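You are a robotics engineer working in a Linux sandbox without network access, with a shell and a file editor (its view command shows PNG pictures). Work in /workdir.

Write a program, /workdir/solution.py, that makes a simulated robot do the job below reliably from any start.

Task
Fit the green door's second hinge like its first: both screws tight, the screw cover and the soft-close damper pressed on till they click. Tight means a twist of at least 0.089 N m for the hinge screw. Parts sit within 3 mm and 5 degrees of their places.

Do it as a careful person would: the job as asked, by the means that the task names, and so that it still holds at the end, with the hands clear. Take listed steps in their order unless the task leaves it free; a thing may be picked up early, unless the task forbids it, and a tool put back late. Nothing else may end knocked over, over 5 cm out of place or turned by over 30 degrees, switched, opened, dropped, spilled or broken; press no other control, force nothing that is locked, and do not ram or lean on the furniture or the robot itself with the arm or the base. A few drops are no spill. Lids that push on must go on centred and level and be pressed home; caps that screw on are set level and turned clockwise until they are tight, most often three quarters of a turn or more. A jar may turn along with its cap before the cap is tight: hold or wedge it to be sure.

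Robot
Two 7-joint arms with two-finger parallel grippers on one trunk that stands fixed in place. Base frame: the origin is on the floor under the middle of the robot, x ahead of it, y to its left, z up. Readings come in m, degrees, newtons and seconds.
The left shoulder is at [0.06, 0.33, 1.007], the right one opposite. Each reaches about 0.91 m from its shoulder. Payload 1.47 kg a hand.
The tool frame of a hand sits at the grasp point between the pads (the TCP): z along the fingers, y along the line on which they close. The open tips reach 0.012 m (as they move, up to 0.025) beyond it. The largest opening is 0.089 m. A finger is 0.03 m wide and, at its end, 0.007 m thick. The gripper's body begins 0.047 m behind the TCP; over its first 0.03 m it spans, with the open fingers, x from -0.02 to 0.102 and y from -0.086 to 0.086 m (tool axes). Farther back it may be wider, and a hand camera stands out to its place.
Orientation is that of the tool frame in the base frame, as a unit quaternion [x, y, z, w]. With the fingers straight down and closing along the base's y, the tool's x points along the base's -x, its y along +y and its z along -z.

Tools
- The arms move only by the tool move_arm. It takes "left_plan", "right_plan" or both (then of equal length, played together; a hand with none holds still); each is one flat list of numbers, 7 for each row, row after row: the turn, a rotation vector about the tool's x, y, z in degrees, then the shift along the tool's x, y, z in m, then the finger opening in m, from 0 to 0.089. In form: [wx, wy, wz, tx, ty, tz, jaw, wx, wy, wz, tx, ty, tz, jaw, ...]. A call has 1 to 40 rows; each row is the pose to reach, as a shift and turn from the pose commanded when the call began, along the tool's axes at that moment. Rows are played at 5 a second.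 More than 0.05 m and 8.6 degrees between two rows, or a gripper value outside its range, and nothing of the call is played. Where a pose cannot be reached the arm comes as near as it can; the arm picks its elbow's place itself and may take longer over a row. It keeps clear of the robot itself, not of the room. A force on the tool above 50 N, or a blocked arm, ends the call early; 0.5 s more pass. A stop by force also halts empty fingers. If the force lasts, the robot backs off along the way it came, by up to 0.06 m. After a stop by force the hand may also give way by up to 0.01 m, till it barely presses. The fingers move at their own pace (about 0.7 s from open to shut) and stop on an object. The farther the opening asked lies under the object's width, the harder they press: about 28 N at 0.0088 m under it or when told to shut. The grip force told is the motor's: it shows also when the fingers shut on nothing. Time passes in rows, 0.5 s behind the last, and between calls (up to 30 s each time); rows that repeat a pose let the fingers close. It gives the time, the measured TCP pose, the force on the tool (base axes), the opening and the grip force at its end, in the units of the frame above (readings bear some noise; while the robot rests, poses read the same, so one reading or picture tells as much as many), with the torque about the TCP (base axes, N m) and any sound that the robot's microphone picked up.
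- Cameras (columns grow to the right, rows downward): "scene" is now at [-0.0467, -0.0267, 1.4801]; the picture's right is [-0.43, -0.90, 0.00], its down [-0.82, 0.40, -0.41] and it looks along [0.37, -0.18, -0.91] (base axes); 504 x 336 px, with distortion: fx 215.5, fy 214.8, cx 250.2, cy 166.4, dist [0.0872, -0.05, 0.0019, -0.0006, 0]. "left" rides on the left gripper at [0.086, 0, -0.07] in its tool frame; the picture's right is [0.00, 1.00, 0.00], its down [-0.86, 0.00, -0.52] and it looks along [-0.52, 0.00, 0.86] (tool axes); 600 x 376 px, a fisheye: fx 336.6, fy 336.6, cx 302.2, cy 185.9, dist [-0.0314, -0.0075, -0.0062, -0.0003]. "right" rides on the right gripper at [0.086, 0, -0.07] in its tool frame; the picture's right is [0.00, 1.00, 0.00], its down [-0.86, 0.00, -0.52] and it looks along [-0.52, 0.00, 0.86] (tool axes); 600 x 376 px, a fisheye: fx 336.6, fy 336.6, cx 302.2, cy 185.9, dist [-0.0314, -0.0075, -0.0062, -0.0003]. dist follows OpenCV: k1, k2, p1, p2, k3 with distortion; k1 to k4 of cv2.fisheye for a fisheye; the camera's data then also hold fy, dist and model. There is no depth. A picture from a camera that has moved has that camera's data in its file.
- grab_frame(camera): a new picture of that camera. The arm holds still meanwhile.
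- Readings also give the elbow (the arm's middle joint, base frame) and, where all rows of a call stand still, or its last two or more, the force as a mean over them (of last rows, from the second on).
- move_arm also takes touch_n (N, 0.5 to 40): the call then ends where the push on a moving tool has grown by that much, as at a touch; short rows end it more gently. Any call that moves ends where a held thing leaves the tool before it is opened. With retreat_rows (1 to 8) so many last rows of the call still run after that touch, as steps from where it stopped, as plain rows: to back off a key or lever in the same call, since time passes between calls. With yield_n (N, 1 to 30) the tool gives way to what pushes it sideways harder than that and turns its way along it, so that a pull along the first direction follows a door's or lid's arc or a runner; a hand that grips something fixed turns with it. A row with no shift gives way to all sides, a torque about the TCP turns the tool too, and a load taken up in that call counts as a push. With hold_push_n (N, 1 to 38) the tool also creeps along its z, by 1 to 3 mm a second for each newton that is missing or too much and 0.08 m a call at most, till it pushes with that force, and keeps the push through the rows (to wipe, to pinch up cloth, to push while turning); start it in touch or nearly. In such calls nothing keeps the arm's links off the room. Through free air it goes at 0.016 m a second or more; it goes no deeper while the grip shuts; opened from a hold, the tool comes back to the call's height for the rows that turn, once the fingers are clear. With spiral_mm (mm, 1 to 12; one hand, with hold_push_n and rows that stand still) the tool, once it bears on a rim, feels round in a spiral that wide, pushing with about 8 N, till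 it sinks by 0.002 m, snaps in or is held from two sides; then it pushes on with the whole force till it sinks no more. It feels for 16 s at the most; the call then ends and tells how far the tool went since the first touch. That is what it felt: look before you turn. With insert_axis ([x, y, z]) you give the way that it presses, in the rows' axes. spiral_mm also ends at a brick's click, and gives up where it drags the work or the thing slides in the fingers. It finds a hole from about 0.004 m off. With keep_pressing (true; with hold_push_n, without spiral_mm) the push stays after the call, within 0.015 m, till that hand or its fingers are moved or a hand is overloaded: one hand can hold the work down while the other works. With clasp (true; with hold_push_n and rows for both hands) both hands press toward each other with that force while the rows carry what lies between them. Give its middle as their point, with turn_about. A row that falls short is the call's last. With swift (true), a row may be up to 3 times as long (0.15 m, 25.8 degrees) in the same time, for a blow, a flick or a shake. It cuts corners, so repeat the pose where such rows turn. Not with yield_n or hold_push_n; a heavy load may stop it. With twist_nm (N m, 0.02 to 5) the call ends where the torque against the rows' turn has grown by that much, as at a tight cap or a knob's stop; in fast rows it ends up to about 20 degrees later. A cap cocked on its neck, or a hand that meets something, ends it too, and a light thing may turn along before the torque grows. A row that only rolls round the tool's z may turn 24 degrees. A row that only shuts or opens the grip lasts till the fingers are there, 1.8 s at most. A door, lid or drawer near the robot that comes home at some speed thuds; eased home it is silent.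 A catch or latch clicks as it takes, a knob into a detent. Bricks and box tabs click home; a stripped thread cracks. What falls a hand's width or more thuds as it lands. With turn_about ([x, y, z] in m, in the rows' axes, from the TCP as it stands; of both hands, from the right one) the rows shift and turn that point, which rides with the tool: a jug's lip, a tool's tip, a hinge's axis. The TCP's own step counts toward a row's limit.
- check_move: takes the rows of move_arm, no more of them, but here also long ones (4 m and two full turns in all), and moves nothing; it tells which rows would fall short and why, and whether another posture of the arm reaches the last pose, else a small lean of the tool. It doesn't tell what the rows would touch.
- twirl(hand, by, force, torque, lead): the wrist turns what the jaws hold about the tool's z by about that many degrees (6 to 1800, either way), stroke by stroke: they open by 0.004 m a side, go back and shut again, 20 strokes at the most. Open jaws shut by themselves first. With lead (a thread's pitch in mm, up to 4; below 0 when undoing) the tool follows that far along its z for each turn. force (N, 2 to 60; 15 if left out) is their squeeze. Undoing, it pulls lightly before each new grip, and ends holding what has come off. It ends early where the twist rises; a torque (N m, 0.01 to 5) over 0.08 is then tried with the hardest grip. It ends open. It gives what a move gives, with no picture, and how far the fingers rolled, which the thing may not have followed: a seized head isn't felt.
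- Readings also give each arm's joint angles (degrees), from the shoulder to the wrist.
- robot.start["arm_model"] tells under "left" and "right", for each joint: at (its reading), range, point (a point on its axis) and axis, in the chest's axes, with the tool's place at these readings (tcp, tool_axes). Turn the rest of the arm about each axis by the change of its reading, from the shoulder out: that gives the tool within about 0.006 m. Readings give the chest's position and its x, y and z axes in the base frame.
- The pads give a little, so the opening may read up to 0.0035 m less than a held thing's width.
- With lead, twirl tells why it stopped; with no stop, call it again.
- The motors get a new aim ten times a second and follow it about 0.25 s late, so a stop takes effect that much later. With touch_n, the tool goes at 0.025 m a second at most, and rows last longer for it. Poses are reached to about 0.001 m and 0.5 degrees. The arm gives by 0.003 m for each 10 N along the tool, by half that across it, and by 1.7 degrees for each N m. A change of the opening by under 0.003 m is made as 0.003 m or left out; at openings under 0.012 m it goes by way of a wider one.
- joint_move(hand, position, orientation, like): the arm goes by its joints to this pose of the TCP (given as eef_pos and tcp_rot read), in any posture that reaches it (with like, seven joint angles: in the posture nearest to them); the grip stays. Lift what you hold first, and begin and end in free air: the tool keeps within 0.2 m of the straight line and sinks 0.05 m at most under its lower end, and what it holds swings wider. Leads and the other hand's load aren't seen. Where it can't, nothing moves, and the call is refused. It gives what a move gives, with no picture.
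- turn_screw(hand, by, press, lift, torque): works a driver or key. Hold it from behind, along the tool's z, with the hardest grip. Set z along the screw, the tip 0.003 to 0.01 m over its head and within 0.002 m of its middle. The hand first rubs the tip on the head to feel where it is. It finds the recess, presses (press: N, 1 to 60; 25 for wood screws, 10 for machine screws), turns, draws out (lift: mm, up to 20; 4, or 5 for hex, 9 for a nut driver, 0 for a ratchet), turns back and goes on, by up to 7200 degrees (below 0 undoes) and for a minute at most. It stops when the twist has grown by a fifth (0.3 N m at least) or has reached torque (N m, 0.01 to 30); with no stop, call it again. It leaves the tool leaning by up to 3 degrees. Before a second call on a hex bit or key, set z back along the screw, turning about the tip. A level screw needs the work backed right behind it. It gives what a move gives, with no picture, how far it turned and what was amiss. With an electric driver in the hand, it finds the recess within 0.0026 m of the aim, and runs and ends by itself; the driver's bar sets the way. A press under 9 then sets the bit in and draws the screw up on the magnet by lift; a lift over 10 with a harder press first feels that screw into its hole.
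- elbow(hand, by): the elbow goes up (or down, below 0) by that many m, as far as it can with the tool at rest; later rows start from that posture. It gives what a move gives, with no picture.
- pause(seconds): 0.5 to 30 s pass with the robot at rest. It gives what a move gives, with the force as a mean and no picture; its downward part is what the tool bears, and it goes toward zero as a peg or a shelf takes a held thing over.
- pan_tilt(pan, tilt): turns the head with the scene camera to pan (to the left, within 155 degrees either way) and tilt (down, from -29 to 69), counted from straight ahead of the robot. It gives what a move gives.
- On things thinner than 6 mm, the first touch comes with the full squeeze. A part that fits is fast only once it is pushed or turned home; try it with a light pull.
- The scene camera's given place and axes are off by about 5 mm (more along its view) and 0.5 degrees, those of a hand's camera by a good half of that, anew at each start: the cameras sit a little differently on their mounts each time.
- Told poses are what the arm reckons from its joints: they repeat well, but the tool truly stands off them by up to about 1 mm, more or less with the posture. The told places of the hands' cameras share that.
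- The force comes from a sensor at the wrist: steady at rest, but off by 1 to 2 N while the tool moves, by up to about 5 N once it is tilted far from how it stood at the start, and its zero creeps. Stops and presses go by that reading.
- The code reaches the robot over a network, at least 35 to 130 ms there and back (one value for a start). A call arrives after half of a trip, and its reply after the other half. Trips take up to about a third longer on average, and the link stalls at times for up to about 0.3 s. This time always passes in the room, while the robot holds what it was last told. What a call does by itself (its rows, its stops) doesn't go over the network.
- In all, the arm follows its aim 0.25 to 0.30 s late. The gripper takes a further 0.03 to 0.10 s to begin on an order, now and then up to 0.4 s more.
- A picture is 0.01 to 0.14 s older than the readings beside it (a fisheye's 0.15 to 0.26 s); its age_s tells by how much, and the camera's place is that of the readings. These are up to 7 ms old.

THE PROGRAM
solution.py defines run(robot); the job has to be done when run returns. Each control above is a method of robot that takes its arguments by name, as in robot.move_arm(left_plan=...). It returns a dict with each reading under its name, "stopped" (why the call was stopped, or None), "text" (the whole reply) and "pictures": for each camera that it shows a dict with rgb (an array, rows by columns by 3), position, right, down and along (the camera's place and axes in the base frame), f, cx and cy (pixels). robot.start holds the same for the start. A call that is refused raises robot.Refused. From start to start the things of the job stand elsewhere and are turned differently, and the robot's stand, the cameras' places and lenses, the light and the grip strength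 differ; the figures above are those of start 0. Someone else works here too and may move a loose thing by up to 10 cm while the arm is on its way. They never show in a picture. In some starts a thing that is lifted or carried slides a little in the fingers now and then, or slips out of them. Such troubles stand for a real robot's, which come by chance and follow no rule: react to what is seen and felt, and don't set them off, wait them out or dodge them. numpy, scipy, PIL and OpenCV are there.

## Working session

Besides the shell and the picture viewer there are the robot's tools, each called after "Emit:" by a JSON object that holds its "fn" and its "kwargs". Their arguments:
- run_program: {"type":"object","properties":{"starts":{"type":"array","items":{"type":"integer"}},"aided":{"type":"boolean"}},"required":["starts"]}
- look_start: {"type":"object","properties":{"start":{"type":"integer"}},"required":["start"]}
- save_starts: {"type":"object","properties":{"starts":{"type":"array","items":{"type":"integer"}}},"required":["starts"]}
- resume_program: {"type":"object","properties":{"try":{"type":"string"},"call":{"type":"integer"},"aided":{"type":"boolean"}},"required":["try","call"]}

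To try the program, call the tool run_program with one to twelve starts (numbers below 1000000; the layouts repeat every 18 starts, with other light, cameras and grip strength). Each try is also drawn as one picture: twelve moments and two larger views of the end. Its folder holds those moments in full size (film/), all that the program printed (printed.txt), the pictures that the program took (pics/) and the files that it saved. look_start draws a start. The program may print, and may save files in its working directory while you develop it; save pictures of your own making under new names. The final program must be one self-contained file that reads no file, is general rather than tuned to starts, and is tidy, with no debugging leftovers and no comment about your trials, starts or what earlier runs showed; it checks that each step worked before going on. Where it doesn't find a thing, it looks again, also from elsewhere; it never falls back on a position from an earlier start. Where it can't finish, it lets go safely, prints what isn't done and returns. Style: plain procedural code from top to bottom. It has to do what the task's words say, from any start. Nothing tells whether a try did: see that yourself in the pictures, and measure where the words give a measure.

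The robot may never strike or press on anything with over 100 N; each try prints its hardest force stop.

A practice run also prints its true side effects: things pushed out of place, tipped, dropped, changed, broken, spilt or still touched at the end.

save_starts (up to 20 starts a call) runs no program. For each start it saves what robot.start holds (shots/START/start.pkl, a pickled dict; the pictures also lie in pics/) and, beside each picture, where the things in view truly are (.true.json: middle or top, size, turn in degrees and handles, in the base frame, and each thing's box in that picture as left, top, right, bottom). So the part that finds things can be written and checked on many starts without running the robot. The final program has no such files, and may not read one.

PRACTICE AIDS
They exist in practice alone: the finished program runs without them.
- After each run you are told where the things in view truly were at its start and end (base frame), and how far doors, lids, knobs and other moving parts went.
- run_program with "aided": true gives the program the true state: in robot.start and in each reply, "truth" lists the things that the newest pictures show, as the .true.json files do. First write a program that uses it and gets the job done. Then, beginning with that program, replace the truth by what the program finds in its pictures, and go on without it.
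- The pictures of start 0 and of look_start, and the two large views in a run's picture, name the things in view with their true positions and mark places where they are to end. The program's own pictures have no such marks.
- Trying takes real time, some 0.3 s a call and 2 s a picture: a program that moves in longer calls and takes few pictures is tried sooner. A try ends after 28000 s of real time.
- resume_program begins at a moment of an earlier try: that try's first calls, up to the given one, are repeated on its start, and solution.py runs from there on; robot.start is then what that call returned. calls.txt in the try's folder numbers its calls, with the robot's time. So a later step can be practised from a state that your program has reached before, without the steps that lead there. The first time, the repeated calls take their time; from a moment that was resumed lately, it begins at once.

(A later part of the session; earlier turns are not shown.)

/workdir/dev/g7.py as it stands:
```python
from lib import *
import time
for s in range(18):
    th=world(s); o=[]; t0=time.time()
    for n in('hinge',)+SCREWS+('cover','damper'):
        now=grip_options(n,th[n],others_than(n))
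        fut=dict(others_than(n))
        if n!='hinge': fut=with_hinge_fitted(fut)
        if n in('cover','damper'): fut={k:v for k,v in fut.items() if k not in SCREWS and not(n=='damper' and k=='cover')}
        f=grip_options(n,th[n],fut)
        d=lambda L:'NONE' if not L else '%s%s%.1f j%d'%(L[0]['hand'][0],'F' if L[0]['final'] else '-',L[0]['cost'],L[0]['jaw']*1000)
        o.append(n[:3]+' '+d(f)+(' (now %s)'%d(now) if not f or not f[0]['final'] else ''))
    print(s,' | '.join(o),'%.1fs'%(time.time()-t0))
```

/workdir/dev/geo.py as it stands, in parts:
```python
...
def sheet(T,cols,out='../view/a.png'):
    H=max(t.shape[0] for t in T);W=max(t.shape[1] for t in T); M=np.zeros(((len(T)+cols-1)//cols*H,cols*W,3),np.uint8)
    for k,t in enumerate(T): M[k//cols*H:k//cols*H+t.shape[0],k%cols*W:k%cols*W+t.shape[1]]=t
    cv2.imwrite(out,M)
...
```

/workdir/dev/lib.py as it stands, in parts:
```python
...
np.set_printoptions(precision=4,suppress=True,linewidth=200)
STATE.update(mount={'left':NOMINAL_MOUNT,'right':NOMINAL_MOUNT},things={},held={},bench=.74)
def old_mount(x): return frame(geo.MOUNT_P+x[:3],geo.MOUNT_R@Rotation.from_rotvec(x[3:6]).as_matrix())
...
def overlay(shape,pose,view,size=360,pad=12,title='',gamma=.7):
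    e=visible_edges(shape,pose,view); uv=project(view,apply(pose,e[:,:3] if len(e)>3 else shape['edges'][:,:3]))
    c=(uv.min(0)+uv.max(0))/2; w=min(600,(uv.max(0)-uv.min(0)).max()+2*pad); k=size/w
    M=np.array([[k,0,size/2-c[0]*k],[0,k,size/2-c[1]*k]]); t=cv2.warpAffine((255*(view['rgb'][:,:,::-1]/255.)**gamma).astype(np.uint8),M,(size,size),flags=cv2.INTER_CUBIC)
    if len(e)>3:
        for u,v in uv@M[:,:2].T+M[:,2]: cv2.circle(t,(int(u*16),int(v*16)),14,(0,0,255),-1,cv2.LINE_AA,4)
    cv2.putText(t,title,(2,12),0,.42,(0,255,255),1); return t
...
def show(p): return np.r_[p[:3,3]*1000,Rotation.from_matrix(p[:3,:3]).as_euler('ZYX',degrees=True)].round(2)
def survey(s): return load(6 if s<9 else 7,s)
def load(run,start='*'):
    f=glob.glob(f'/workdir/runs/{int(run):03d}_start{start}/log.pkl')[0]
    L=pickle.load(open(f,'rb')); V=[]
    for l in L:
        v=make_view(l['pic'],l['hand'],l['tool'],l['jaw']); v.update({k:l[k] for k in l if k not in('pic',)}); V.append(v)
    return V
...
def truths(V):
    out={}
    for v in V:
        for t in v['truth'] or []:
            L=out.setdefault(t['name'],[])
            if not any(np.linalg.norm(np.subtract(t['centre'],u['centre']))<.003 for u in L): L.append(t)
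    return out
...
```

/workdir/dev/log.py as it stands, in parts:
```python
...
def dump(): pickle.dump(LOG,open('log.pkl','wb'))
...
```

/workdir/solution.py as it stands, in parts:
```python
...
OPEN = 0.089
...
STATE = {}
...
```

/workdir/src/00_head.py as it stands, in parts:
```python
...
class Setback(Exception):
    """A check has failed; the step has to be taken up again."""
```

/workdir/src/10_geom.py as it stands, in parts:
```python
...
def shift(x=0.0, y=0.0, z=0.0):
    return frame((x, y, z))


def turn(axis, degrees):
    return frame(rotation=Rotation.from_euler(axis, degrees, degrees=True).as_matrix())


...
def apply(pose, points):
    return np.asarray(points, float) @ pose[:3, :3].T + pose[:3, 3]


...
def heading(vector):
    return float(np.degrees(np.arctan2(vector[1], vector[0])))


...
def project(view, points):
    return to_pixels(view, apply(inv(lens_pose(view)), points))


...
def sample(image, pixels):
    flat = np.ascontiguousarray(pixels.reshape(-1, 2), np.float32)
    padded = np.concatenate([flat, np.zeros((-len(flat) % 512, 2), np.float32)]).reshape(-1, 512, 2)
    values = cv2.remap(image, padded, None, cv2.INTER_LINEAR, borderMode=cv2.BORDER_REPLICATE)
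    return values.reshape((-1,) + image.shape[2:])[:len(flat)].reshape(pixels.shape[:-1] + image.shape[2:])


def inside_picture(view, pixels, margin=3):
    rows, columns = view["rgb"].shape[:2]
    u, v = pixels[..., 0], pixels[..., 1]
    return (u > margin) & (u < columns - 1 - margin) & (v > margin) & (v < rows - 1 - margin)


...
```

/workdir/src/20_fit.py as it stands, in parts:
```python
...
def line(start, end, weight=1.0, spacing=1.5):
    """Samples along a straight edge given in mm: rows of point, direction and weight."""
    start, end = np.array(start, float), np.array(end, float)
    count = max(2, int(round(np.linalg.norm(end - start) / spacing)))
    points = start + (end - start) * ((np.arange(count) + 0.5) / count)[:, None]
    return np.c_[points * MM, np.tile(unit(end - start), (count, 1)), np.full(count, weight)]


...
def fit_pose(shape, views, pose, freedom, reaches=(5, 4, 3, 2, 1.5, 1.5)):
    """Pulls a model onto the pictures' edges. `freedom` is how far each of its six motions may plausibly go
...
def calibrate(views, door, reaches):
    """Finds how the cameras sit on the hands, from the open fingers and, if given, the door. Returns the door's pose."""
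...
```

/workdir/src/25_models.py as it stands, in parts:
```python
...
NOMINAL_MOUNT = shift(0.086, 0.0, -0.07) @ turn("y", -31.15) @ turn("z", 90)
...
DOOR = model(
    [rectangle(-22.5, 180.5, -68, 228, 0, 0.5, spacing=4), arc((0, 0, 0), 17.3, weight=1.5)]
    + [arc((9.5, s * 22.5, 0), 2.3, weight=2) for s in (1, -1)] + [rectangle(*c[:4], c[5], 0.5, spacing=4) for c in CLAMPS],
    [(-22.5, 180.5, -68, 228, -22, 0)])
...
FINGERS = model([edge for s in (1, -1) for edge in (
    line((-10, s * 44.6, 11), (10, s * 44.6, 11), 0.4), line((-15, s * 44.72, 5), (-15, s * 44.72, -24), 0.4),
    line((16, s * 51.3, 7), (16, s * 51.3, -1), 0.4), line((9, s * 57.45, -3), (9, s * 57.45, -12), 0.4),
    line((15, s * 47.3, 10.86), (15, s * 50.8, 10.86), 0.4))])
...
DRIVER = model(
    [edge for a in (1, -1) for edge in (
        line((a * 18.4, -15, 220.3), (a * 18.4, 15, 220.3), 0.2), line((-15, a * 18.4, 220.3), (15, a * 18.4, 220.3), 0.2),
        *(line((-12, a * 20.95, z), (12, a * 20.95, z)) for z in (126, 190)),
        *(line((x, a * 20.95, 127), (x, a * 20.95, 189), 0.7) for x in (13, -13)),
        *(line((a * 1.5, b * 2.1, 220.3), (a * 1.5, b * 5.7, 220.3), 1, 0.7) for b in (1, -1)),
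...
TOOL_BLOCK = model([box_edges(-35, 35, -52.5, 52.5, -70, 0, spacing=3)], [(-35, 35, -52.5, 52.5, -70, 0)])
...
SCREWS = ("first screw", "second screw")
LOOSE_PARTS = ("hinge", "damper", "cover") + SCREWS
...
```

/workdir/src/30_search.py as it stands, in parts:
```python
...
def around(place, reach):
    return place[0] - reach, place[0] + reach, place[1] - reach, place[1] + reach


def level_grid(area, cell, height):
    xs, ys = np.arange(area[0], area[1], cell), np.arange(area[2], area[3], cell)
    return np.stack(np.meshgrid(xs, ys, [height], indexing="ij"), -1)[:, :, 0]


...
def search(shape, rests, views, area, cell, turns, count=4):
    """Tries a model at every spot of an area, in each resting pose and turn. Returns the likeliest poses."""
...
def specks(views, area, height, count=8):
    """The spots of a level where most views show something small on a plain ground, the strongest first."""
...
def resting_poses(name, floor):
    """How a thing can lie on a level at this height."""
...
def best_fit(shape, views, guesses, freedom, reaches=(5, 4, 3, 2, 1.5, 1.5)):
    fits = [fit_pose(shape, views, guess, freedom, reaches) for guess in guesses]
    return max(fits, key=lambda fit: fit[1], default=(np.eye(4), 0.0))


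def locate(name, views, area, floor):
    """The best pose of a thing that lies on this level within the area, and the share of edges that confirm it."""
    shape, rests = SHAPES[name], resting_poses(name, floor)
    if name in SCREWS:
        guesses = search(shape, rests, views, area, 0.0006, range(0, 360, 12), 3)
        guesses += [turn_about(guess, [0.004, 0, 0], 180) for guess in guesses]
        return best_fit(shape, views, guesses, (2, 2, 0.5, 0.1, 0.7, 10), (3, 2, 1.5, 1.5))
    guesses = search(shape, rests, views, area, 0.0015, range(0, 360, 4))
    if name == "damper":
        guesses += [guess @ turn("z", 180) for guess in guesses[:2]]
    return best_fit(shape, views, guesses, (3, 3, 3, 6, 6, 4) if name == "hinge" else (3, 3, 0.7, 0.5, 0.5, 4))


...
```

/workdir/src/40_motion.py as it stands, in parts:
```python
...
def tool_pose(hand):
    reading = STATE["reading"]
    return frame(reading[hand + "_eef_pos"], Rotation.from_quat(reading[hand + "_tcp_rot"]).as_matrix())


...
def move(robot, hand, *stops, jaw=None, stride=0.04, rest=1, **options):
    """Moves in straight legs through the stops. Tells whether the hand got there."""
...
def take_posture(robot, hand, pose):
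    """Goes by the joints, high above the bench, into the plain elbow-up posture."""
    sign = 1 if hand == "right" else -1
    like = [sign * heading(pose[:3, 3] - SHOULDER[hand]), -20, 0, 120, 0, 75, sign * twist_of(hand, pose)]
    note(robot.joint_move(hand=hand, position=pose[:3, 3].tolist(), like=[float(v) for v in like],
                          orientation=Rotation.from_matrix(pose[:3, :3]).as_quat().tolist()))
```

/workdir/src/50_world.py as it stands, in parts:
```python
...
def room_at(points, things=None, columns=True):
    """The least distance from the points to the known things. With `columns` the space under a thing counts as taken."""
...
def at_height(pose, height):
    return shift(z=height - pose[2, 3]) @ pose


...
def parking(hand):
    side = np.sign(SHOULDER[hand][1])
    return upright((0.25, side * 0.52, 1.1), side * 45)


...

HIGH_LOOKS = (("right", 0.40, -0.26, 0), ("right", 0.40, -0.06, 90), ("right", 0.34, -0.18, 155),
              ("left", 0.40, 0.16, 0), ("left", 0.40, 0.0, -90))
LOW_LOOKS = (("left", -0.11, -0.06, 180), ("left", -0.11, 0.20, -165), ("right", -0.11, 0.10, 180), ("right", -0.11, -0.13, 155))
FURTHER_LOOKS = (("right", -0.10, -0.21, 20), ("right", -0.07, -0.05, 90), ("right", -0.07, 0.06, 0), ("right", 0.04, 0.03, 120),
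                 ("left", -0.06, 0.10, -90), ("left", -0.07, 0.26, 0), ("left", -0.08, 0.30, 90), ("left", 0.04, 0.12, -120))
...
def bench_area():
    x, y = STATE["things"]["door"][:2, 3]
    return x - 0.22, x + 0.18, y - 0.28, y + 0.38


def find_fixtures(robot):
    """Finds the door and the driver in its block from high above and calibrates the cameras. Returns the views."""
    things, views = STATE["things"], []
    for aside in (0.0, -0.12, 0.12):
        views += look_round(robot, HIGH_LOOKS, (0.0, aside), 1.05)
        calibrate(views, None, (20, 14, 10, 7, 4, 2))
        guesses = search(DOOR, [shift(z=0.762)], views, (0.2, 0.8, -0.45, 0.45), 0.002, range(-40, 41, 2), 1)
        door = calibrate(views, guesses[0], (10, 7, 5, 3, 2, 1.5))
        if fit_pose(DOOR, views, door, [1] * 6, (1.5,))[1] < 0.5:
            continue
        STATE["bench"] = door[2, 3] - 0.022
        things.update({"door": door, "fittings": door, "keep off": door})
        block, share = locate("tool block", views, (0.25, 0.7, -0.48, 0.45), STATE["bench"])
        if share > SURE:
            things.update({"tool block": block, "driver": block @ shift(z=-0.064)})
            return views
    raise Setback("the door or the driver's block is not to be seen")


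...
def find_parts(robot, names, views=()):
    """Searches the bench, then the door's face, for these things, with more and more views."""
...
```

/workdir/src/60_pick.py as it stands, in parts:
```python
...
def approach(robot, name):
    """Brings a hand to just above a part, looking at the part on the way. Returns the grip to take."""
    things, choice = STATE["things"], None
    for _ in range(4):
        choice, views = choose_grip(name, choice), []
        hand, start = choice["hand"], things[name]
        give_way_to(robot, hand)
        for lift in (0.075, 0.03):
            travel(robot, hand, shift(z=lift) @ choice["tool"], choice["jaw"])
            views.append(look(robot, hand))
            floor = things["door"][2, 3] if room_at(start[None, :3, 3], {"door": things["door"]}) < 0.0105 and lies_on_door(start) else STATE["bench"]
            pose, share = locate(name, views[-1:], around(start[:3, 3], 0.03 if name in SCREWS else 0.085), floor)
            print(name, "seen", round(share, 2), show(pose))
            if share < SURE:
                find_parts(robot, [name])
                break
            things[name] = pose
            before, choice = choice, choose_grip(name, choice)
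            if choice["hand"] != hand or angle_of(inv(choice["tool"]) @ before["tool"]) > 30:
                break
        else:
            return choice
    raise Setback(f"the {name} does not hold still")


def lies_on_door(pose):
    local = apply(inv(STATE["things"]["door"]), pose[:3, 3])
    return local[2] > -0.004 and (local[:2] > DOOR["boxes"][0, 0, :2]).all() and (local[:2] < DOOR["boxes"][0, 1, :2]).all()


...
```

```bash
cd /workdir/dev; cat > g8.py <<'E'
from lib import *
import lib
V=survey(13); H=[V[i] for i in(0,1,2,5,6)]; T=[]
STATE['mount']=pickle.load(open('cal.pkl','rb'))[13][0]
for h in HANDS: print(show(inv(NOMINAL_MOUNT)@STATE['mount'][h]))
STATE['mount']={h:NOMINAL_MOUNT for h in HANDS}
calibrate(H,None,(20,14,10,7,4,2))
for h in HANDS: print(show(inv(NOMINAL_MOUNT)@STATE['mount'][h]))
T+=[overlay(FINGERS,v['tool'],v,750,gamma=.5)[230:520] for v in (H[0],H[1],H[3],H[4])]
V=survey(2); t=truths(V); STATE.update(mount={h:NOMINAL_MOUNT for h in HANDS},things={})
def look_round(robot,looks,origin,height): return [V[i] for i in(0,1,2,5,6)] if looks is HIGH_LOOKS else [V[i] for i in(3,4,7,8)]
lib.look_round=look_round
find_parts(None,("rack", "cup block") + LOOSE_PARTS[:3],find_fixtures(None))
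for p in specks(V,bench_area(),.743):
    P,s=locate(SCREWS[0],V,around(p,.015),.74); print(p,show(P),s)
print([u['centre'] for u in t['hinge screw']])
sheet(T,2)
E
python3 g8.py
```

```text
[-1.78 -0.37 -8.08 -0.67  0.5  -0.16]
[ 3.4   1.38  1.14 -0.13 -0.11 -0.12]
[-0.09 -0.29 -7.95 -0.08 -0.01 -0.08]
[ 3.25  1.53  1.01 -0.12 -0.02 -0.05]
[ 0.5281 -0.2857  0.743 ] [ 534.35 -282.67  744.02 -178.29   12.52    0.37] 0.42278914174020954
[ 0.2541 -0.1807  0.743 ] [ 253.43 -188.27  744.13  -97.77   12.49   -0.38] 0.23212378123022806
[ 0.3461 -0.1077  0.743 ] [ 349.13 -105.4   744.32 -108.44   12.43   -0.1 ] 0.5587400017244365
[0.3371 0.1773 0.743 ] [338.98 180.33 744.11 175.98  12.45  -0.87] 0.5461291169947515
[0.2741 0.0093 0.743 ] [266.93  13.47 744.29 -46.54  12.49   0.32] 0.3114894879838109
[0.3891 0.2253 0.743 ] [392.13 222.65 743.98 -95.29  12.49   0.15] 0.5592417773841485
[ 0.2431 -0.1657  0.743 ] [ 250.79 -176.88  744.27  127.36   12.47   -1.  ] 0.28702761602391536
[ 0.2081 -0.2747  0.743 ] [ 202.79 -264.75  744.12  -84.13   12.49   -0.03] 0.2895257939331341
[[0.334, 0.18, 0.744], [0.347, -0.109, 0.743]]
```

View /workdir/view/a.png

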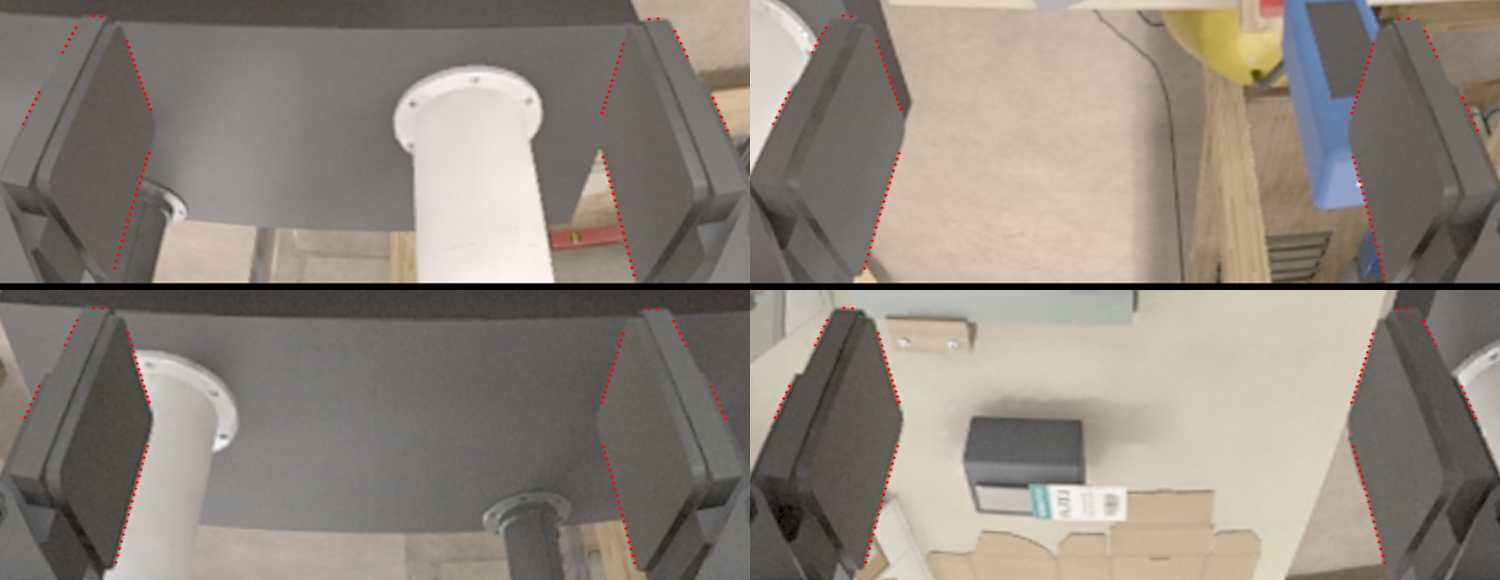

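```bash
cd /workdir/dev; cat > g8.py <<'E'
from lib import *
import lib,time
for s in range(18):
    V=survey(s); H=[V[i] for i in(0,1,2,5,6)]; STATE.update(mount={h:NOMINAL_MOUNT for h in HANDS},things={})
    calibrate(H,None,(20,14,10,7,4,2)); t0=time.time()
    g=search(DOOR, [shift(z=0.762)], H, (0.2, 0.8, -0.45, 0.45), 0.002, range(-40, 41, 2), 1)
    door = calibrate(H, g[0], (10, 7, 5, 3, 2, 1.5)); sd=fit_pose(DOOR, H, door, [1] * 6, (1.5,))[1]
    STATE['things'].update({"door": door, "fittings": door, "keep off": door}); t1=time.time()
    G=search(TOOL_BLOCK,resting_poses('tool block',.74),H,(0.25, 0.7, -0.48, 0.45),.002,range(0,180,3),4); t2=time.time()
    print(s,show(g[0]),show(door),'%.2f'%sd,['%.2f'%fit_pose(TOOL_BLOCK,H,p,(3,3,.7,.5,.5,4))[1] for p in G],'%.1f %.1f %.1f'%(t1-t0,t2-t1,time.time()-t2))
E
python3 g8.py
```

```text
0 [415. -52. 762.   0.   0.   0.] [414.43 -54.76 761.31   0.1   -0.01   0.01] 0.78 ['0.26', '0.36', '0.19', '0.28'] 0.7 0.3 0.2
1 [ 463. -104.  762.    0.    0.    0.] [ 464.43 -105.31  761.14    0.05   -0.01    0.01] 0.77 ['0.52', '0.25', '0.23', '0.31'] 0.6 0.3 0.2
2 [415.  -6. 762.   0.   0.   0.] [415.12  -5.68 762.16  -0.2   -0.     0.01] 0.77 ['0.28', '0.26', '0.28', '0.24'] 0.6 0.3 0.2
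3 [413. -56. 762.   0.   0.   0.] [414.67 -55.37 761.38  -0.16  -0.     0.01] 0.78 ['0.28', '0.40', '0.54', '0.33'] 0.6 0.3 0.2
4 [415. -56. 762.   0.   0.   0.] [414.54 -55.06 761.69   0.09  -0.01   0.01] 0.79 ['0.25', '0.24', '0.39', '0.18'] 0.6 0.3 0.2
5 [415. -58. 762.   0.   0.   0.] [414.41 -54.88 761.35   0.13  -0.01   0.01] 0.78 ['0.25', '0.53', '0.24', '0.42'] 0.6 0.3 0.2
6 [413. -54. 762.   0.   0.   0.] [414.4  -55.1  761.46  -0.06  -0.     0.  ] 0.79 ['0.28', '0.62', '0.40', '0.28'] 0.6 0.3 0.2
7 [415. -54. 762.   0.   0.   0.] [413.91 -55.25 762.66  -0.11   0.    -0.01] 0.77 ['0.25', '0.60', '0.41', '0.20'] 0.6 0.3 0.2
8 [ 463. -156.  762.    0.    0.    0.] [ 464.26 -155.88  762.01   -0.08   -0.01   -0.  ] 0.78 ['0.48', '0.25', '0.18', '0.19'] 0.7 0.3 0.2
9 [ 465. -104.  762.    0.    0.    0.] [ 464.42 -104.18  762.03   -0.03   -0.01    0.01] 0.80 ['0.27', '0.46', '0.20', '0.19'] 0.6 0.3 0.2
10 [415. -56. 762.   0.   0.   0.] [414.95 -55.69 762.37  -0.15  -0.     0.  ] 0.76 ['0.24', '0.56', '0.41', '0.34'] 0.6 0.3 0.2
11 [417. -56. 762.   0.   0.   0.] [414.65 -55.37 762.88  -0.03   0.     0.01] 0.79 ['0.28', '0.40', '0.22', '0.24'] 0.6 0.3 0.2
12 [ 415. -104.  762.    0.    0.    0.] [ 415.22 -105.42  762.14    0.05   -0.      0.  ] 0.69 ['0.31', '0.35', '0.26', '0.19'] 0.6 0.3 0.2
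13 [413.  -4. 762.   0.   0.   0.] [414.85  -4.46 763.72   0.15   0.     0.01] 0.78 ['0.30', '0.23', '0.23', '0.25'] 0.6 0.3 0.2
14 [415. -54. 762.   0.   0.   0.] [414.38 -55.23 762.34  -0.11  -0.01   0.01] 0.80 ['0.25', '0.39', '0.39', '0.19'] 0.6 0.3 0.2
15 [ 463. -104.  762.    0.    0.    0.] [ 464.87 -105.31  761.65   -0.08   -0.      0.01] 0.81 ['0.61', '0.33', '0.33', '0.34'] 0.7 0.3 0.2
16 [415. -56. 762.   0.   0.   0.] [414.72 -55.51 760.94   0.04  -0.01   0.  ] 0.76 ['0.26', '0.37', '0.31', '0.18'] 0.7 0.3 0.2
17 [415. -54. 762.   0.   0.   0.] [414.7  -54.84 762.27  -0.02  -0.     0.  ] 0.75 ['0.22', '0.41', '0.18', '0.34'] 0.6 0.3 0.2
```

```bash
cd /workdir; python3 - <<'E'
s=open('src/50_world.py').read()
a=s.index('def find_fixtures')
s=s[:a]+'''def set_door(door):
    STATE["things"].update({"door": door, "fittings": door, "keep off": door})
    STATE["bench"] = door[2, 3] - 0.022


def colour_share(views, points, channel):
    """For each point, the share of the views that show it strongly red (0), green (1) or blue (2)."""
    votes, seen = np.zeros(points.shape[:-1]), np.full(points.shape[:-1], 0.5)
    for view in views:
        pixels = project(view, points)
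        colour = sample(view["tone"], pixels)
        votes += inside_picture(view, pixels) & (colour[..., channel] > 1.3 * np.delete(colour, channel, -1).max(-1) + 8)
        seen += inside_picture(view, pixels)
    return votes / seen


def find_driver(robot, views):
    """Finds the blue driver in these views, looks at it from nearer by and measures it and its block."""
    things, bench = STATE["things"], STATE["bench"]
    things.pop("driver", None), things.pop("tool block", None)
    grids = np.array([level_grid((0.25, 0.7, -0.48, 0.45), 0.004, bench + height) for height in (0.13, 0.16, 0.19, 0.215)])
    blue = cv2.GaussianBlur(colour_share(views, grids, 2).mean(0), (0, 0), 3)
    spot = grids[0].reshape(-1, 3)[blue.argmax()]
    views = views + look_round(robot, DRIVER_LOOKS, spot, 1.05)
    fits = []
    for guess in search(TOOL_BLOCK, resting_poses("tool block", bench), views, around(spot, 0.03), 0.002, range(-90, 90, 3), 6):
        things["driver"] = guess @ shift(z=-0.064)
        block, share = fit_pose(TOOL_BLOCK, views, guess, (3, 3, 0.5, 0.2, 0.2, 4))
        driver, more = best_fit(DRIVER, views, [block @ shift(z=-0.064) @ turn("z", a) for a in (0, -12, 12)], (1, 1, 1, 1, 1, 8))
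        fits.append((min(share, more), block, driver))
    share, block, driver = max(fits, key=lambda fit: fit[0])
    print("driver", [round(fit[0], 2) for fit in fits], show(block), show(driver))
    things.pop("driver")
    if share > 0.3:
        things.update({"tool block": block, "driver": driver})


def find_screws(views, floor):
    """The screws that lie on a level and are not yet known, as (pose, share), the surest first."""
    found = []
    for spot in specks(views, bench_area(), floor + 0.003):
        pose, share = locate(SCREWS[0], views, around(spot, 0.015), floor)
        others = [fit[0][:3, 3] for fit in found] + STATE["false screws"]
        if share > SURE and room_at(apply(pose, [[-0.003, 0, 0], [0.004, 0, 0], [0.011, 0, 0]]), columns=False) > 0.0005 \\
                and all(np.linalg.norm(pose[:3, 3] - other) > 0.007 for other in others):
            found.append((pose, share))
    return sorted(found, key=lambda fit: -fit[1])


def find_parts(robot, names, views=()):
    """Searches the bench, then the door's face, for these things; with more and more views where some are missing."""
    things, views = STATE["things"], list(views)
    for name in names:
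        things.pop(name, None)
    for looks, height in (((), 0), (LOW_LOOKS, 0.92), (FURTHER_LOOKS, 0.90), (FURTHER_LOOKS, 1.0)):
        views += look_round(robot, looks, things["door"][:2, 3], height)
        for floor in (STATE["bench"], things["door"][2, 3]) if views else ():
            for name in [name for name in names if name not in things]:
                fits = find_screws(views, floor) if name in SCREWS else [locate(name, views, bench_area(), floor)]
                if fits and fits[0][1] > SURE:
                    things[name] = fits[0][0]
        if all(name in things for name in names):
            return
    raise Setback("not to be seen: " + ", ".join(name for name in names if name not in things))


def survey(robot):
    """Finds the door, the driver and all parts, and calibrates the hands' cameras on the way."""
    for hand in HANDS:
        move(robot, hand, at_height(tool_pose(hand), 1.11), jaw=OPEN)
        take_posture(robot, hand, parking(hand))
    views = []
    for aside in (0.0, -0.1, 0.1):
        views += look_round(robot, HIGH_LOOKS, (0.0, aside), 1.05)
        calibrate(views, None, (20, 14, 10, 7, 4, 2))
        guess = search(DOOR, [shift(z=0.762)], views, (0.2, 0.8, -0.45, 0.45), 0.002, range(-40, 41, 2), 1)[0]
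        door = calibrate(views, guess, (10, 7, 5, 3, 2, 1.5))
        if fit_pose(DOOR, views, door, [1] * 6, (1.5,))[1] > 0.5:
            set_door(door)
            find_driver(robot, views)
        if "driver" in STATE["things"]:
            views += look_round(robot, LOW_LOOKS, door[:2, 3], 0.92)
            set_door(calibrate(views, door, (4, 3, 2, 1.5, 1.5)))
            return find_parts(robot, ("rack", "cup block") + LOOSE_PARTS, views)
    raise Setback("the door or the driver is not to be seen")

'''
s=s.replace('''HIGH_LOOKS = (("right", 0.40, -0.26, 0), ("right", 0.40, -0.06, 90), ("right", 0.34, -0.18, 155),
              ("left", 0.40, 0.16, 0), ("left", 0.40, 0.0, -90))
LOW_LOOKS = (("left", -0.11, -0.06, 180), ("left", -0.11, 0.20, -165), ("right", -0.11, 0.10, 180), ("right", -0.11, -0.13, 155))
''','''# Stops for pictures (hand, x, y, facing): in the base frame, from the driver, and from the door's bore.
HIGH_LOOKS = (("left", 0.40, 0.16, 0), ("left", 0.40, 0.0, -90),
              ("right", 0.40, -0.26, 0), ("right", 0.40, -0.06, 90), ("right", 0.34, -0.18, 155))
DRIVER_LOOKS = (("right", -0.10, 0.04, 150), ("right", -0.02, 0.09, 90), ("right", -0.03, 0.0, 0))
LOW_LOOKS = (("right", -0.11, -0.13, 155), ("right", -0.11, 0.10, 180), ("left", -0.11, -0.06, 180), ("left", -0.11, 0.20, -165))
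''')
open('src/50_world.py','w').write(s)
s=open('src/30_search.py').read()
s=s.replace('guesses = search(shape, rests, views, area, 0.0015, range(0, 360, 4))','guesses = search(shape, rests, views, area, 0.0015, range(0, 360 if name in ("hinge", "damper") else 180, 4))')
open('src/30_search.py','w').write(s)
s=open('src/60_pick.py').read()
s=s.replace('''            if share < SURE:
                find_parts''','''            if share < SURE:
                STATE["false screws"] += [start[:3, 3]] if name in SCREWS else []
                find_parts''').replace('''things["door"][2, 3] if room_at(start[None, :3, 3], {"door": things["door"]}) < 0.0105 and lies_on_door(start) else''','''things["door"][2, 3] if lies_on_door(start) else''')
open('src/60_pick.py','w').write(s)
E
cd dev; sed -i "s/things={},held={},bench=.74)/things={},held={},bench=.74,**{'false screws':[]})/" lib.py
cat > g6.py <<'E'
from lib import *
import time,lib
W={};C={}
lib.move=lib.take_posture=lambda *a,**k:None; lib.tool_pose=lambda h:np.eye(4)
for s in range(18):
    V=survey(s); t=truths(V); t0=time.time(); STATE.update(mount={h:NOMINAL_MOUNT for h in HANDS},things={})
    def look_round(robot,looks,origin,height):
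        if looks is HIGH_LOOKS: return [V[i] for i in(0,1,2,5,6)]
        if looks is FURTHER_LOOKS: print('FURTHER'); return []
        if looks is LOW_LOOKS: return [V[i] for i in(3,4,7,8)]
        if looks is DRIVER_LOOKS: print('blue',(origin-t['tool block'][0]['centre'])[:2]*1000,end=' ')
        return []
    lib.look_round=look_round
    try: lib.survey_(None)
    except Setback as e: print(s,e); continue
    th=STATE['things']; W[s]=dict(th); C[s]=(dict(STATE['mount']),th['door'])
    err=lambda n,tn,off:min(np.linalg.norm(apply(th[n],off)-u['centre']) for u in t[tn])*1000
    print(s,show(th['door'])[:3],np.round([err('hinge','loose cup hinge',(-.0267,0,.0045)),err('damper','soft-close damper',(.0068,0,.011)),err('cover','hinge screw cover',(0,0,.005))]+[err(n,'hinge screw',(.004,0,0)) for n in SCREWS],1),'%.1fs'%(time.time()-t0))
pickle.dump(W,open('world.pkl','wb')); pickle.dump(C,open('cal.pkl','wb'))
E
sed -i 's/^def survey(s): return/survey_=survey\ndef survey(s): return/' lib.py; python3 g6.py && python3 g7.py
```

```text
blue [-4. -1.] driver [0.15, 0.12, 0.22, 0.15, 0.17, 0.09] [ 487.92 -218.42  809.13   89.07    0.03    0.01] [ 488.11 -218.46  744.52   61.66   -0.22    0.53]
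blue [-4. -1.] driver [0.15, 0.12, 0.22, 0.16, 0.17, 0.1] [ 487.92 -218.18  809.23   89.2     0.09    0.01] [ 488.15 -218.32  744.53   62.26   -0.24    0.64]
blue [-4. -1.] driver [0.16, 0.13, 0.22, 0.16, 0.17, 0.1] [ 487.94 -218.15  809.17   89.22    0.13    0.02] [ 488.39 -218.38  743.88   62.48   -0.22    0.55]
0 the door or the driver is not to be seen
blue [-20.   5.] driver [0.21, 0.32, 0.1, 0.52, 0.52, 0.14] [ 545.91 -269.23  809.19  -10.12    0.      0.  ] [ 545.9  -268.99  745.13  -11.08   -0.06   -0.01]
1 [ 464.75 -105.13  760.84] [2.1 1.4 1.  1.  1.4] 25.1s
blue [9. 1.] driver [0.22, 0.18, 0.16, 0.13, 0.19, 0.1] [ 588.68 -165.52  810.16  -93.08   -0.01    0.01] [ 588.71 -165.63  745.92  -78.28   -0.01   -0.09]
blue [9. 1.] driver [0.23, 0.14, 0.19, 0.18, 0.16, 0.1] [ 588.88 -165.61  810.04  -93.22   -0.02    0.03] [ 588.89 -165.89  745.64  -78.91   -0.03   -0.  ]
blue [9. 1.] driver [0.23, 0.14, 0.19, 0.18, 0.16, 0.11] [ 588.86 -165.63  810.03  -93.33   -0.03    0.04] [ 588.86 -165.99  745.57  -79.04   -0.05   -0.01]
2 the door or the driver is not to be seen
blue [-7. -3.] driver [0.18, 0.15, 0.24, 0.2, 0.19, 0.57] [ 512.43 -253.69  809.52   -5.48   -0.01    0.02] [ 512.47 -253.2   745.8    -5.86   -0.38   -0.01]
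3 [414.23 -55.4  762.14] [0.5 0.8 1.5 0.4 0.5] 23.9s
blue [-8.  0.] driver [0.2, 0.16, 0.19, 0.18, 0.13, 0.13] [ 506.03 -203.42  809.72   85.48    0.01    0.  ] [ 505.66 -203.9   746.19   59.92   -1.05    0.3 ]
blue [-8.  0.] driver [0.2, 0.16, 0.13, 0.18, 0.13, 0.17] [ 506.09 -203.61  809.69   85.26    0.02    0.01] [ 505.44 -204.35  746.59   59.43   -1.03    0.44]
blue [-8.  0.] driver [0.2, 0.17, 0.14, 0.13, 0.18, 0.16] [ 506.17 -203.72  809.65   85.11    0.02    0.01] [ 505.31 -204.68  746.62   59.29   -0.99    0.49]
4 the door or the driver is not to be seen
blue [-4. -4.] driver [0.25, 0.16, 0.12, 0.09, 0.57, 0.19] [ 502.7  -256.36  809.34   -1.27    0.01   -0.01] [ 502.8  -256.02  745.62   -1.43   -0.28    0.06]
5 [414.53 -55.13 762.4 ] [  1.4   1.2   0.7   0.9 156.6] 25.5s
blue [-11.   0.] driver [0.26, 0.2, 0.28, 0.16, 0.3, 0.01] [ 564.63 -234.94  809.59  -81.74   -0.01   -0.01] [ 564.59 -235.03  745.59  -92.07    0.25    0.08]
blue [-11.   0.] driver [0.23, 0.26, 0.29, 0.23, 0.3, 0.04] [ 564.65 -235.05  809.58  -81.73   -0.01   -0.01] [ 564.66 -235.14  745.64  -91.81    0.24   -0.05]
6 [414.58 -55.03 761.23] [2.  1.3 0.9 0.9 0.6] 36.9s
blue [-15.   1.] driver [0.25, 0.22, 0.18, 0.21, 0.25, 0.61] [ 536.08 -245.16  810.9   -10.31    0.01   -0.03] [ 536.05 -245.02  746.86  -10.      0.04   -0.15]
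7 [414.18 -55.2  761.97] [0.9 0.3 0.7 0.5 0.5] 22.5s
blue [-6. -4.] driver [0.33, 0.21, 0.2, 0.15, 0.12, 0.21] [ 517.94 -323.31  810.18   67.14    0.04    0.03] [ 518.29 -323.12  745.93   59.65    0.77   -0.01]
8 [ 464.41 -155.62  761.81] [1.7 0.5 0.6 0.6 0.8] 22.9s
blue [-8. -4.] driver [0.23, 0.23, 0.19, 0.22, 0.2, 0.23] [ 511.01 -300.47  810.02   88.28    0.     -0.  ] [ 510.65 -300.39  745.92   81.7     0.44   -1.06]
blue [-8. -4.] driver [0.23, 0.23, 0.19, 0.23, 0.21, 0.24] [ 511.05 -300.26  810.07   88.65   -0.      0.01] [ 510.43 -299.97  746.54   81.64    0.76   -1.15]
blue [-8. -4.] driver [0.23, 0.23, 0.19, 0.23, 0.21, 0.24] [ 511.01 -300.18  810.13   88.79   -0.      0.02] [ 510.2  -299.8   747.1    81.63    1.04   -1.22]
9 the door or the driver is not to be seen
blue [-4. -8.] driver [0.18, 0.19, 0.29, 0.13, 0.12, 0.14] [ 523.87 -243.87  810.44  -92.44    0.      0.03] [ 523.21 -243.76  746.54 -117.81    0.18    1.6 ]
blue [-4. -8.] driver [0.19, 0.2, 0.27, 0.12, 0.14, 0.14] [ 523.85 -244.13  810.49  -92.62    0.02    0.06] [ 522.93 -244.6   746.95  -88.69    0.07    1.07]
blue [-4. -8.] driver [0.19, 0.2, 0.29, 0.14, 0.12, 0.14] [ 523.84 -244.26  810.54  -92.72    0.04    0.07] [ 522.78 -244.74  748.8  -122.43    0.5     1.25]
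10 the door or the driver is not to be seen
blue [-6. -4.] driver [0.13, 0.18, 0.19, 0.11, 0.13, 0.13] [ 481.47 -229.52  810.95    7.57    0.     -0.  ] [ 481.19 -229.67  747.01   22.2    -0.41    0.23]
blue [-6. -4.] driver [0.13, 0.18, 0.19, 0.11, 0.13, 0.13] [ 481.47 -229.61  810.85    7.63   -0.01   -0.01] [ 481.11 -229.87  746.97   22.11   -0.37    0.19]
blue [-6. -4.] driver [0.13, 0.18, 0.19, 0.12, 0.13, 0.14] [ 481.43 -229.49  810.89    7.66   -0.02   -0.01] [ 481.01 -229.88  747.02   21.98   -0.36    0.2 ]
11 the door or the driver is not to be seen
blue [ 5. -9.] driver [0.12, 0.11, 0.14, 0.12, 0.12, 0.12] [ 533.74 -274.86  810.13   40.72   -0.     -0.  ] [ 533.82 -274.87  746.26   48.69   -0.14    0.17]
blue [ 5. -9.] driver [0.12, 0.13, 0.14, 0.12, 0.12, 0.13] [ 533.94 -274.97  809.99   40.5    -0.     -0.01] [ 533.97 -275.02  746.11   47.67   -0.27    0.19]
blue [  9. -13.] driver [0.12, 0.12, 0.13, 0.13, 0.13, 0.15] [ 544.5  -331.02  809.99   47.62    0.01   -0.  ] [ 545.74 -331.96  745.95   49.34   -1.77    4.1 ]
12 the door or the driver is not to be seen
blue [-10.   1.] driver [0.3, 0.13, 0.23, 0.15, 0.54, 0.16] [ 496.81 -187.79  811.56    4.28    0.01   -0.01] [ 496.47 -187.41  746.96    4.16   -0.25    0.21]
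13 [415.04  -4.56 763.36] [1.1 1.9 1.8 1.9 1.7] 25.9s
blue [-9. -1.] driver [0.2, 0.23, 0.16, 0.11, 0.14, 0.2] [ 494.34 -220.55  810.36  -15.57    0.03   -0.  ] [ 494.63 -220.45  746.31  -18.32    0.63   -0.21]
blue [-9. -1.] driver [0.2, 0.23, 0.16, 0.12, 0.15, 0.19] [ 494.37 -220.59  810.38  -15.67    0.07   -0.  ] [ 494.71 -220.46  746.17  -18.63    0.56   -0.2 ]
blue [-9. -1.] driver [0.2, 0.17, 0.23, 0.11, 0.14, 0.19] [ 494.35 -220.6   810.4   -15.67    0.09    0.  ] [ 495.02 -220.85  745.48  -16.66    1.05    0.06]
14 the door or the driver is not to be seen
blue [-20.   4.] driver [0.32, 0.26, 0.6, 0.31, 0.6, 0.34] [ 557.74 -280.32  809.58    2.02   -0.     -0.01] [ 557.75 -280.35  745.62    2.55   -0.06   -0.01]
15 [ 464.87 -105.26  761.57] [1.4 0.7 0.6 0.4 0.5] 25.4s
blue [-8. -5.] driver [0.27, 0.25, 0.27, 0.27, 0.29, 0.61] [ 518.73 -232.2   809.02    6.89    0.04   -0.02] [ 518.61 -231.84  745.84    7.97   -0.29   -0.17]
16 [414.66 -55.57 761.22] [1.2 0.7 1.3 0.8 1.1] 25.8s
blue [-5.  3.] driver [0.12, 0.19, 0.13, 0.13, 0.13, 0.1] [ 502.81 -210.43  810.38   63.65   -0.01   -0.01] [ 502.83 -210.54  746.25   54.71   -0.78    0.24]
blue [-5.  3.] driver [0.12, 0.2, 0.13, 0.13, 0.13, 0.11] [ 502.79 -211.04  810.49   62.42   -0.02   -0.02] [ 502.52 -210.95  746.63   82.88    0.41   -0.54]
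blue [-5.  3.] driver [0.14, 0.19, 0.13, 0.13, 0.13, 0.11] [ 502.96 -211.57  810.56   61.28   -0.01   -0.05] [ 503.11 -211.93  746.32   53.51   -0.75    0.05]
17 the door or the driver is not to be seenTraceback (most recent call last):
  File "/workdir/dev/g7.py", line 4, in <module>
    th=world(s); o=[]; t0=time.time()
  File "/workdir/dev/lib.py", line 86, in world
    STATE['things']=dict(pickle.load(open('/workdir/dev/world.pkl','rb'))[s]); STATE['bench']=STATE['things']['door'][2,3]-.022; return STATE['things']
                         ~~~~~~~~~~~~~~~~~~~~~~~~~~~~~~~~~~~~~~~~~~~~~~~~^^^
KeyError: 0
```

```bash
cd /workdir; python3 - <<'E'
s=open('src/50_world.py').read()
a=s.index('    fits = []\n    for guess in search(TOOL_BLOCK'); b=s.index('def find_screws')
s=s[:a]+'''    guesses = search(DRIVER, [shift(z=bench + 0.006)], views, around(spot, 0.03), 0.001, range(-45, 45, 5), 3)
    driver, share = best_fit(DRIVER, views, [guess @ turn("z", a) for guess in guesses for a in (0, 90)], (2, 2, 1, 0.7, 0.7, 6))
    if share > SURE:
        ends = apply(driver, [[[side * x, 0, 0.105] for x in (0.022, 0.025, 0.028)] for side in (-1, 1)])
        things["driver"] = driver @ turn("z", 180 * colour_share(views, ends, 0).mean(1).argmax())
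        guesses = [shift(*driver[:2, 3], bench + 0.07) @ turn("z", heading(driver[:3, 0]) + a) for a in (0, -7, 7, -14, 14)]
        things["tool block"] = best_fit(TOOL_BLOCK, views, guesses, (1, 1, 0.5, 0.2, 0.2, 4))[0]
        print("driver", round(share, 2), colour_share(views, ends, 0).mean(1), show(things["driver"]), show(things["tool block"]))


'''+s[b:]
s=s.replace('''    found = []
    for spot in specks''','''    found = []
    for spot in specks''')
open('src/50_world.py','w').write(s)
s=open('src/25_models.py').read()
s=s.replace("220.3), 0.2), line((-15, a * 18.4, 220.3), (15, a * 18.4, 220.3), 0.2)","220.3), 0.5, 4), line((-15, a * 18.4, 220.3), (15, a * 18.4, 220.3), 0.5, 4)")
open('src/25_models.py','w').write(s)
s=open('src/30_search.py').read()
s=s.replace("    return max(fits, key","    return max(fits, key")
open('src/30_search.py','w').write(s)
E
cd dev; sed -i "s/if looks is DRIVER_LOOKS: print.*/pass/" g6.py; python3 g6.py && python3 g7.py
```

```text
driver 0.76 [0.5714 0.    ] [ 469.96 -234.88  745.58   -1.08   -0.35    0.12] [ 470.1  -235.21  809.16   -0.77    0.03   -0.03]
0 [414.63 -54.6  761.12] [1.9 0.8 1.1 1.  0.8] 25.2s
driver 0.62 [0.4 0. ] [ 532.56 -266.28  745.15  -20.67    0.01    0.07] [ 532.83 -266.61  809.26   -9.52    0.01   -0.02]
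1 [ 464.75 -105.13  760.84] [2.1 1.4 1.  1.  1.4] 25.0s
driver 0.8 [0.8 0. ] [ 550.82 -182.75  746.58   -2.58    0.01   -0.39] [ 552.51 -182.23  810.3    -1.39   -0.02    0.02]
2 [415.11  -5.57 762.2 ] [0.7 0.5 0.7 0.9 1.2] 24.6s
driver 0.76 [0.8571 0.    ] [ 509.93 -251.3   745.51   -6.32    0.41    0.5 ] [ 512.27 -253.3   809.7    -5.62   -0.01   -0.03]
3 [414.23 -55.4  762.14] [0.5 0.8 1.5 0.4 0.5] 23.8s
driver 0.77 [0.5714 0.    ] [ 485.06 -223.36  746.11  -14.06   -0.03    0.04] [ 486.22 -223.97  809.77  -13.38    0.02   -0.03]
4 [414.73 -54.81 761.59] [1.6 1.  0.6 0.7 1.5] 25.3s
driver 0.74 [0.6667 0.    ] [ 503.39 -255.35  745.52   -0.97   -0.42    0.29] [ 502.69 -256.25  809.39   -1.37    0.03   -0.03]
5 [414.53 -55.13 762.4 ] [  1.4   1.2   0.7   0.9 156.6] 25.0s
driver 0.51 [0.6667 0.    ] [ 535.23 -224.01  745.66  -12.19    0.19    0.15] [ 535.64 -223.54  809.49    2.87    0.01    0.01]
6 [414.64 -54.98 761.29] [2.  1.2 1.  0.8 0.6] 24.9s
driver 0.69 [0.5333 0.    ] [ 525.75 -242.76  746.51  -25.34   -0.01    0.2 ] [ 525.41 -243.2   810.65   -9.98   -0.01   -0.03]
7 [414.18 -55.2  761.97] [0.9 0.3 0.7 0.5 0.5] 22.9s
driver 0.73 [0.8571 0.    ] [ 493.04 -331.02  746.6   -24.13    0.25   -0.03] [ 494.9  -332.14  810.4   -22.43   -0.02   -0.04]
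8 [ 464.41 -155.62  761.81] [1.7 0.5 0.6 0.6 0.8] 22.6s
driver 0.75 [0.5714 0.    ] [ 492.56 -273.14  745.88   -0.97    0.17    0.59] [ 493.9  -274.69  810.12   -0.99   -0.01   -0.02]
9 [ 464.6  -104.68  762.46] [ 0.9  1.4  0.8  0.9 38.4] 24.7s
driver 0.79 [0.7619 0.    ] [ 506.2  -260.08  746.35   -2.28   -0.55    0.07] [ 505.56 -260.73  810.54   -2.7    -0.05    0.01]
10 [414.75 -55.41 761.79] [1.4 1.  0.8 0.4 0.8] 23.8s
driver 0.73 [0.5714 0.    ] [ 482.5  -251.64  746.68    7.42   -0.      0.16] [ 484.08 -251.97  811.17    8.48   -0.03   -0.03]
11 [414.83 -55.17 761.77] [0.9 1.  0.3 0.8 0.9] 24.5s
driver 0.78 [0.4762 0.    ] [ 507.7  -297.65  746.27   26.78    0.34   -0.3 ] [ 509.83 -295.6   810.26   29.48   -0.02   -0.04]
12 [ 415.28 -105.28  761.64] [2.3 0.6 1.6 0.9 1.1] 24.6s
driver 0.8 [0.8571 0.    ] [ 494.18 -187.25  746.92    3.67    0.47    0.31] [ 496.6  -187.63  811.71    4.33    0.     -0.02]
13 [415.04  -4.56 763.36] [1.1 1.9 1.8 1.9 1.7] 24.1s
driver 0.81 [0.5714 0.    ] [ 485.81 -246.44  746.25  -15.86    0.09    0.14] [ 486.77 -247.22  810.42  -15.57    0.02   -0.03]
14 [414.67 -55.26 762.03] [ 1.3  1.4  0.3  0.7 51.2] 25.1s
driver 0.78 [0.1333 0.    ] [ 546.29 -281.23  745.65  -29.52    0.     -0.05] [ 546.26 -281.75  809.76  -12.48    0.01   -0.01]
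15 [ 464.87 -105.26  761.57] [1.4 0.7 0.6 0.4 0.5] 24.7s
driver 0.76 [0.8 0. ] [ 516.65 -230.99  745.55    7.74    0.33    0.21] [ 518.56 -231.9   809.2     6.87    0.02   -0.05]
16 [414.66 -55.57 761.22] [1.2 0.7 1.3 0.8 1.1] 24.2s
driver 0.74 [0.5714 0.    ] [ 477.75 -218.16  746.15  -30.91    0.03   -0.01] [ 479.04 -218.61  810.26  -30.53   -0.02   -0.02]
17 [414.46 -54.95 762.24] [0.8 0.4 0.5 0.6 0.5] 24.5s
0 hin rF3.1 j30 | fir lF2.1 j14 | sec NONE (now l-9.0 j14) | cov rF1.0 j75 | dam lF0.8 j35 4.3s
1 hin NONE (now NONE) | fir lF0.7 j14 | sec lF1.1 j14 | cov rF0.7 j75 | dam rF4.2 j35 4.7s
2 hin rF3.4 j30 | fir lF2.3 j14 | sec lF1.3 j14 | cov r-9.3 j30 (now rF0.6 j75) | dam lF0.5 j35 4.3s
3 hin rF2.7 j23 | fir lF1.2 j14 | sec l-8.8 j14 (now l-8.7 j14) | cov r-11.2 j30 (now r-11.2 j30) | dam rF0.9 j35 3.9s
4 hin lF1.8 j30 | fir NONE (now lF1.7 j14) | sec r-9.5 j18 (now lF3.5 j14) | cov lF0.9 j75 | dam rF0.9 j35 4.0s
5 hin lF3.2 j23 | fir lF2.2 j14 | sec NONE (now NONE) | cov rF0.7 j75 | dam lF1.1 j35 4.1s
6 hin lF1.6 j30 | fir lF4.7 j14 | sec lF0.9 j14 | cov rF1.7 j75 | dam lF1.0 j35 4.5s
7 hin lF1.3 j30 | fir lF1.2 j14 | sec lF1.4 j14 | cov rF1.0 j75 | dam lF1.1 j35 4.7s
8 hin rF1.8 j30 | fir lF1.0 j14 | sec lF0.8 j14 | cov r-9.6 j23 (now r-9.2 j30) | dam lF1.2 j35 4.2s
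9 hin rF1.0 j30 | fir r-9.4 j18 (now r-9.4 j18) | sec NONE (now NONE) | cov l-9.3 j30 (now l-9.3 j30) | dam rF0.9 j35 4.6s
10 hin rF2.9 j30 | fir l-8.6 j14 (now l-8.6 j14) | sec r-9.8 j18 (now r-9.8 j18) | cov rF1.3 j68 | dam rF1.7 j28 4.4s
11 hin rF3.0 j30 | fir lF1.8 j14 | sec lF1.6 j14 | cov l-8.5 j30 (now rF0.6 j75) | dam lF1.2 j35 4.7s
12 hin lF4.6 j30 | fir lF1.4 j14 | sec lF1.5 j14 | cov l-10.8 j23 (now l-10.8 j23) | dam rF1.2 j35 4.4s
13 hin rF4.4 j30 | fir lF2.3 j14 | sec lF1.6 j14 | cov rF1.0 j75 | dam lF0.9 j35 4.3s
14 hin lF1.1 j30 | fir r-9.5 j18 (now r-9.5 j18) | sec NONE (now NONE) | cov lF1.4 j75 | dam lF0.9 j35 4.0s
15 hin rF1.5 j30 | fir l-11.8 j25 (now l-11.8 j25) | sec lF1.4 j14 | cov rF1.0 j75 | dam rF1.2 j35 4.0s
16 hin rF2.2 j30 | fir lF0.8 j14 | sec l-17.6 j25 (now l-17.6 j25) | cov rF1.1 j75 | dam rF0.5 j35 4.7s
17 hin rF3.6 j23 | fir lF0.9 j14 | sec lF1.7 j14 | cov l-10.2 j30 (now l-10.2 j30) | dam rF0.6 j35 4.7s
```

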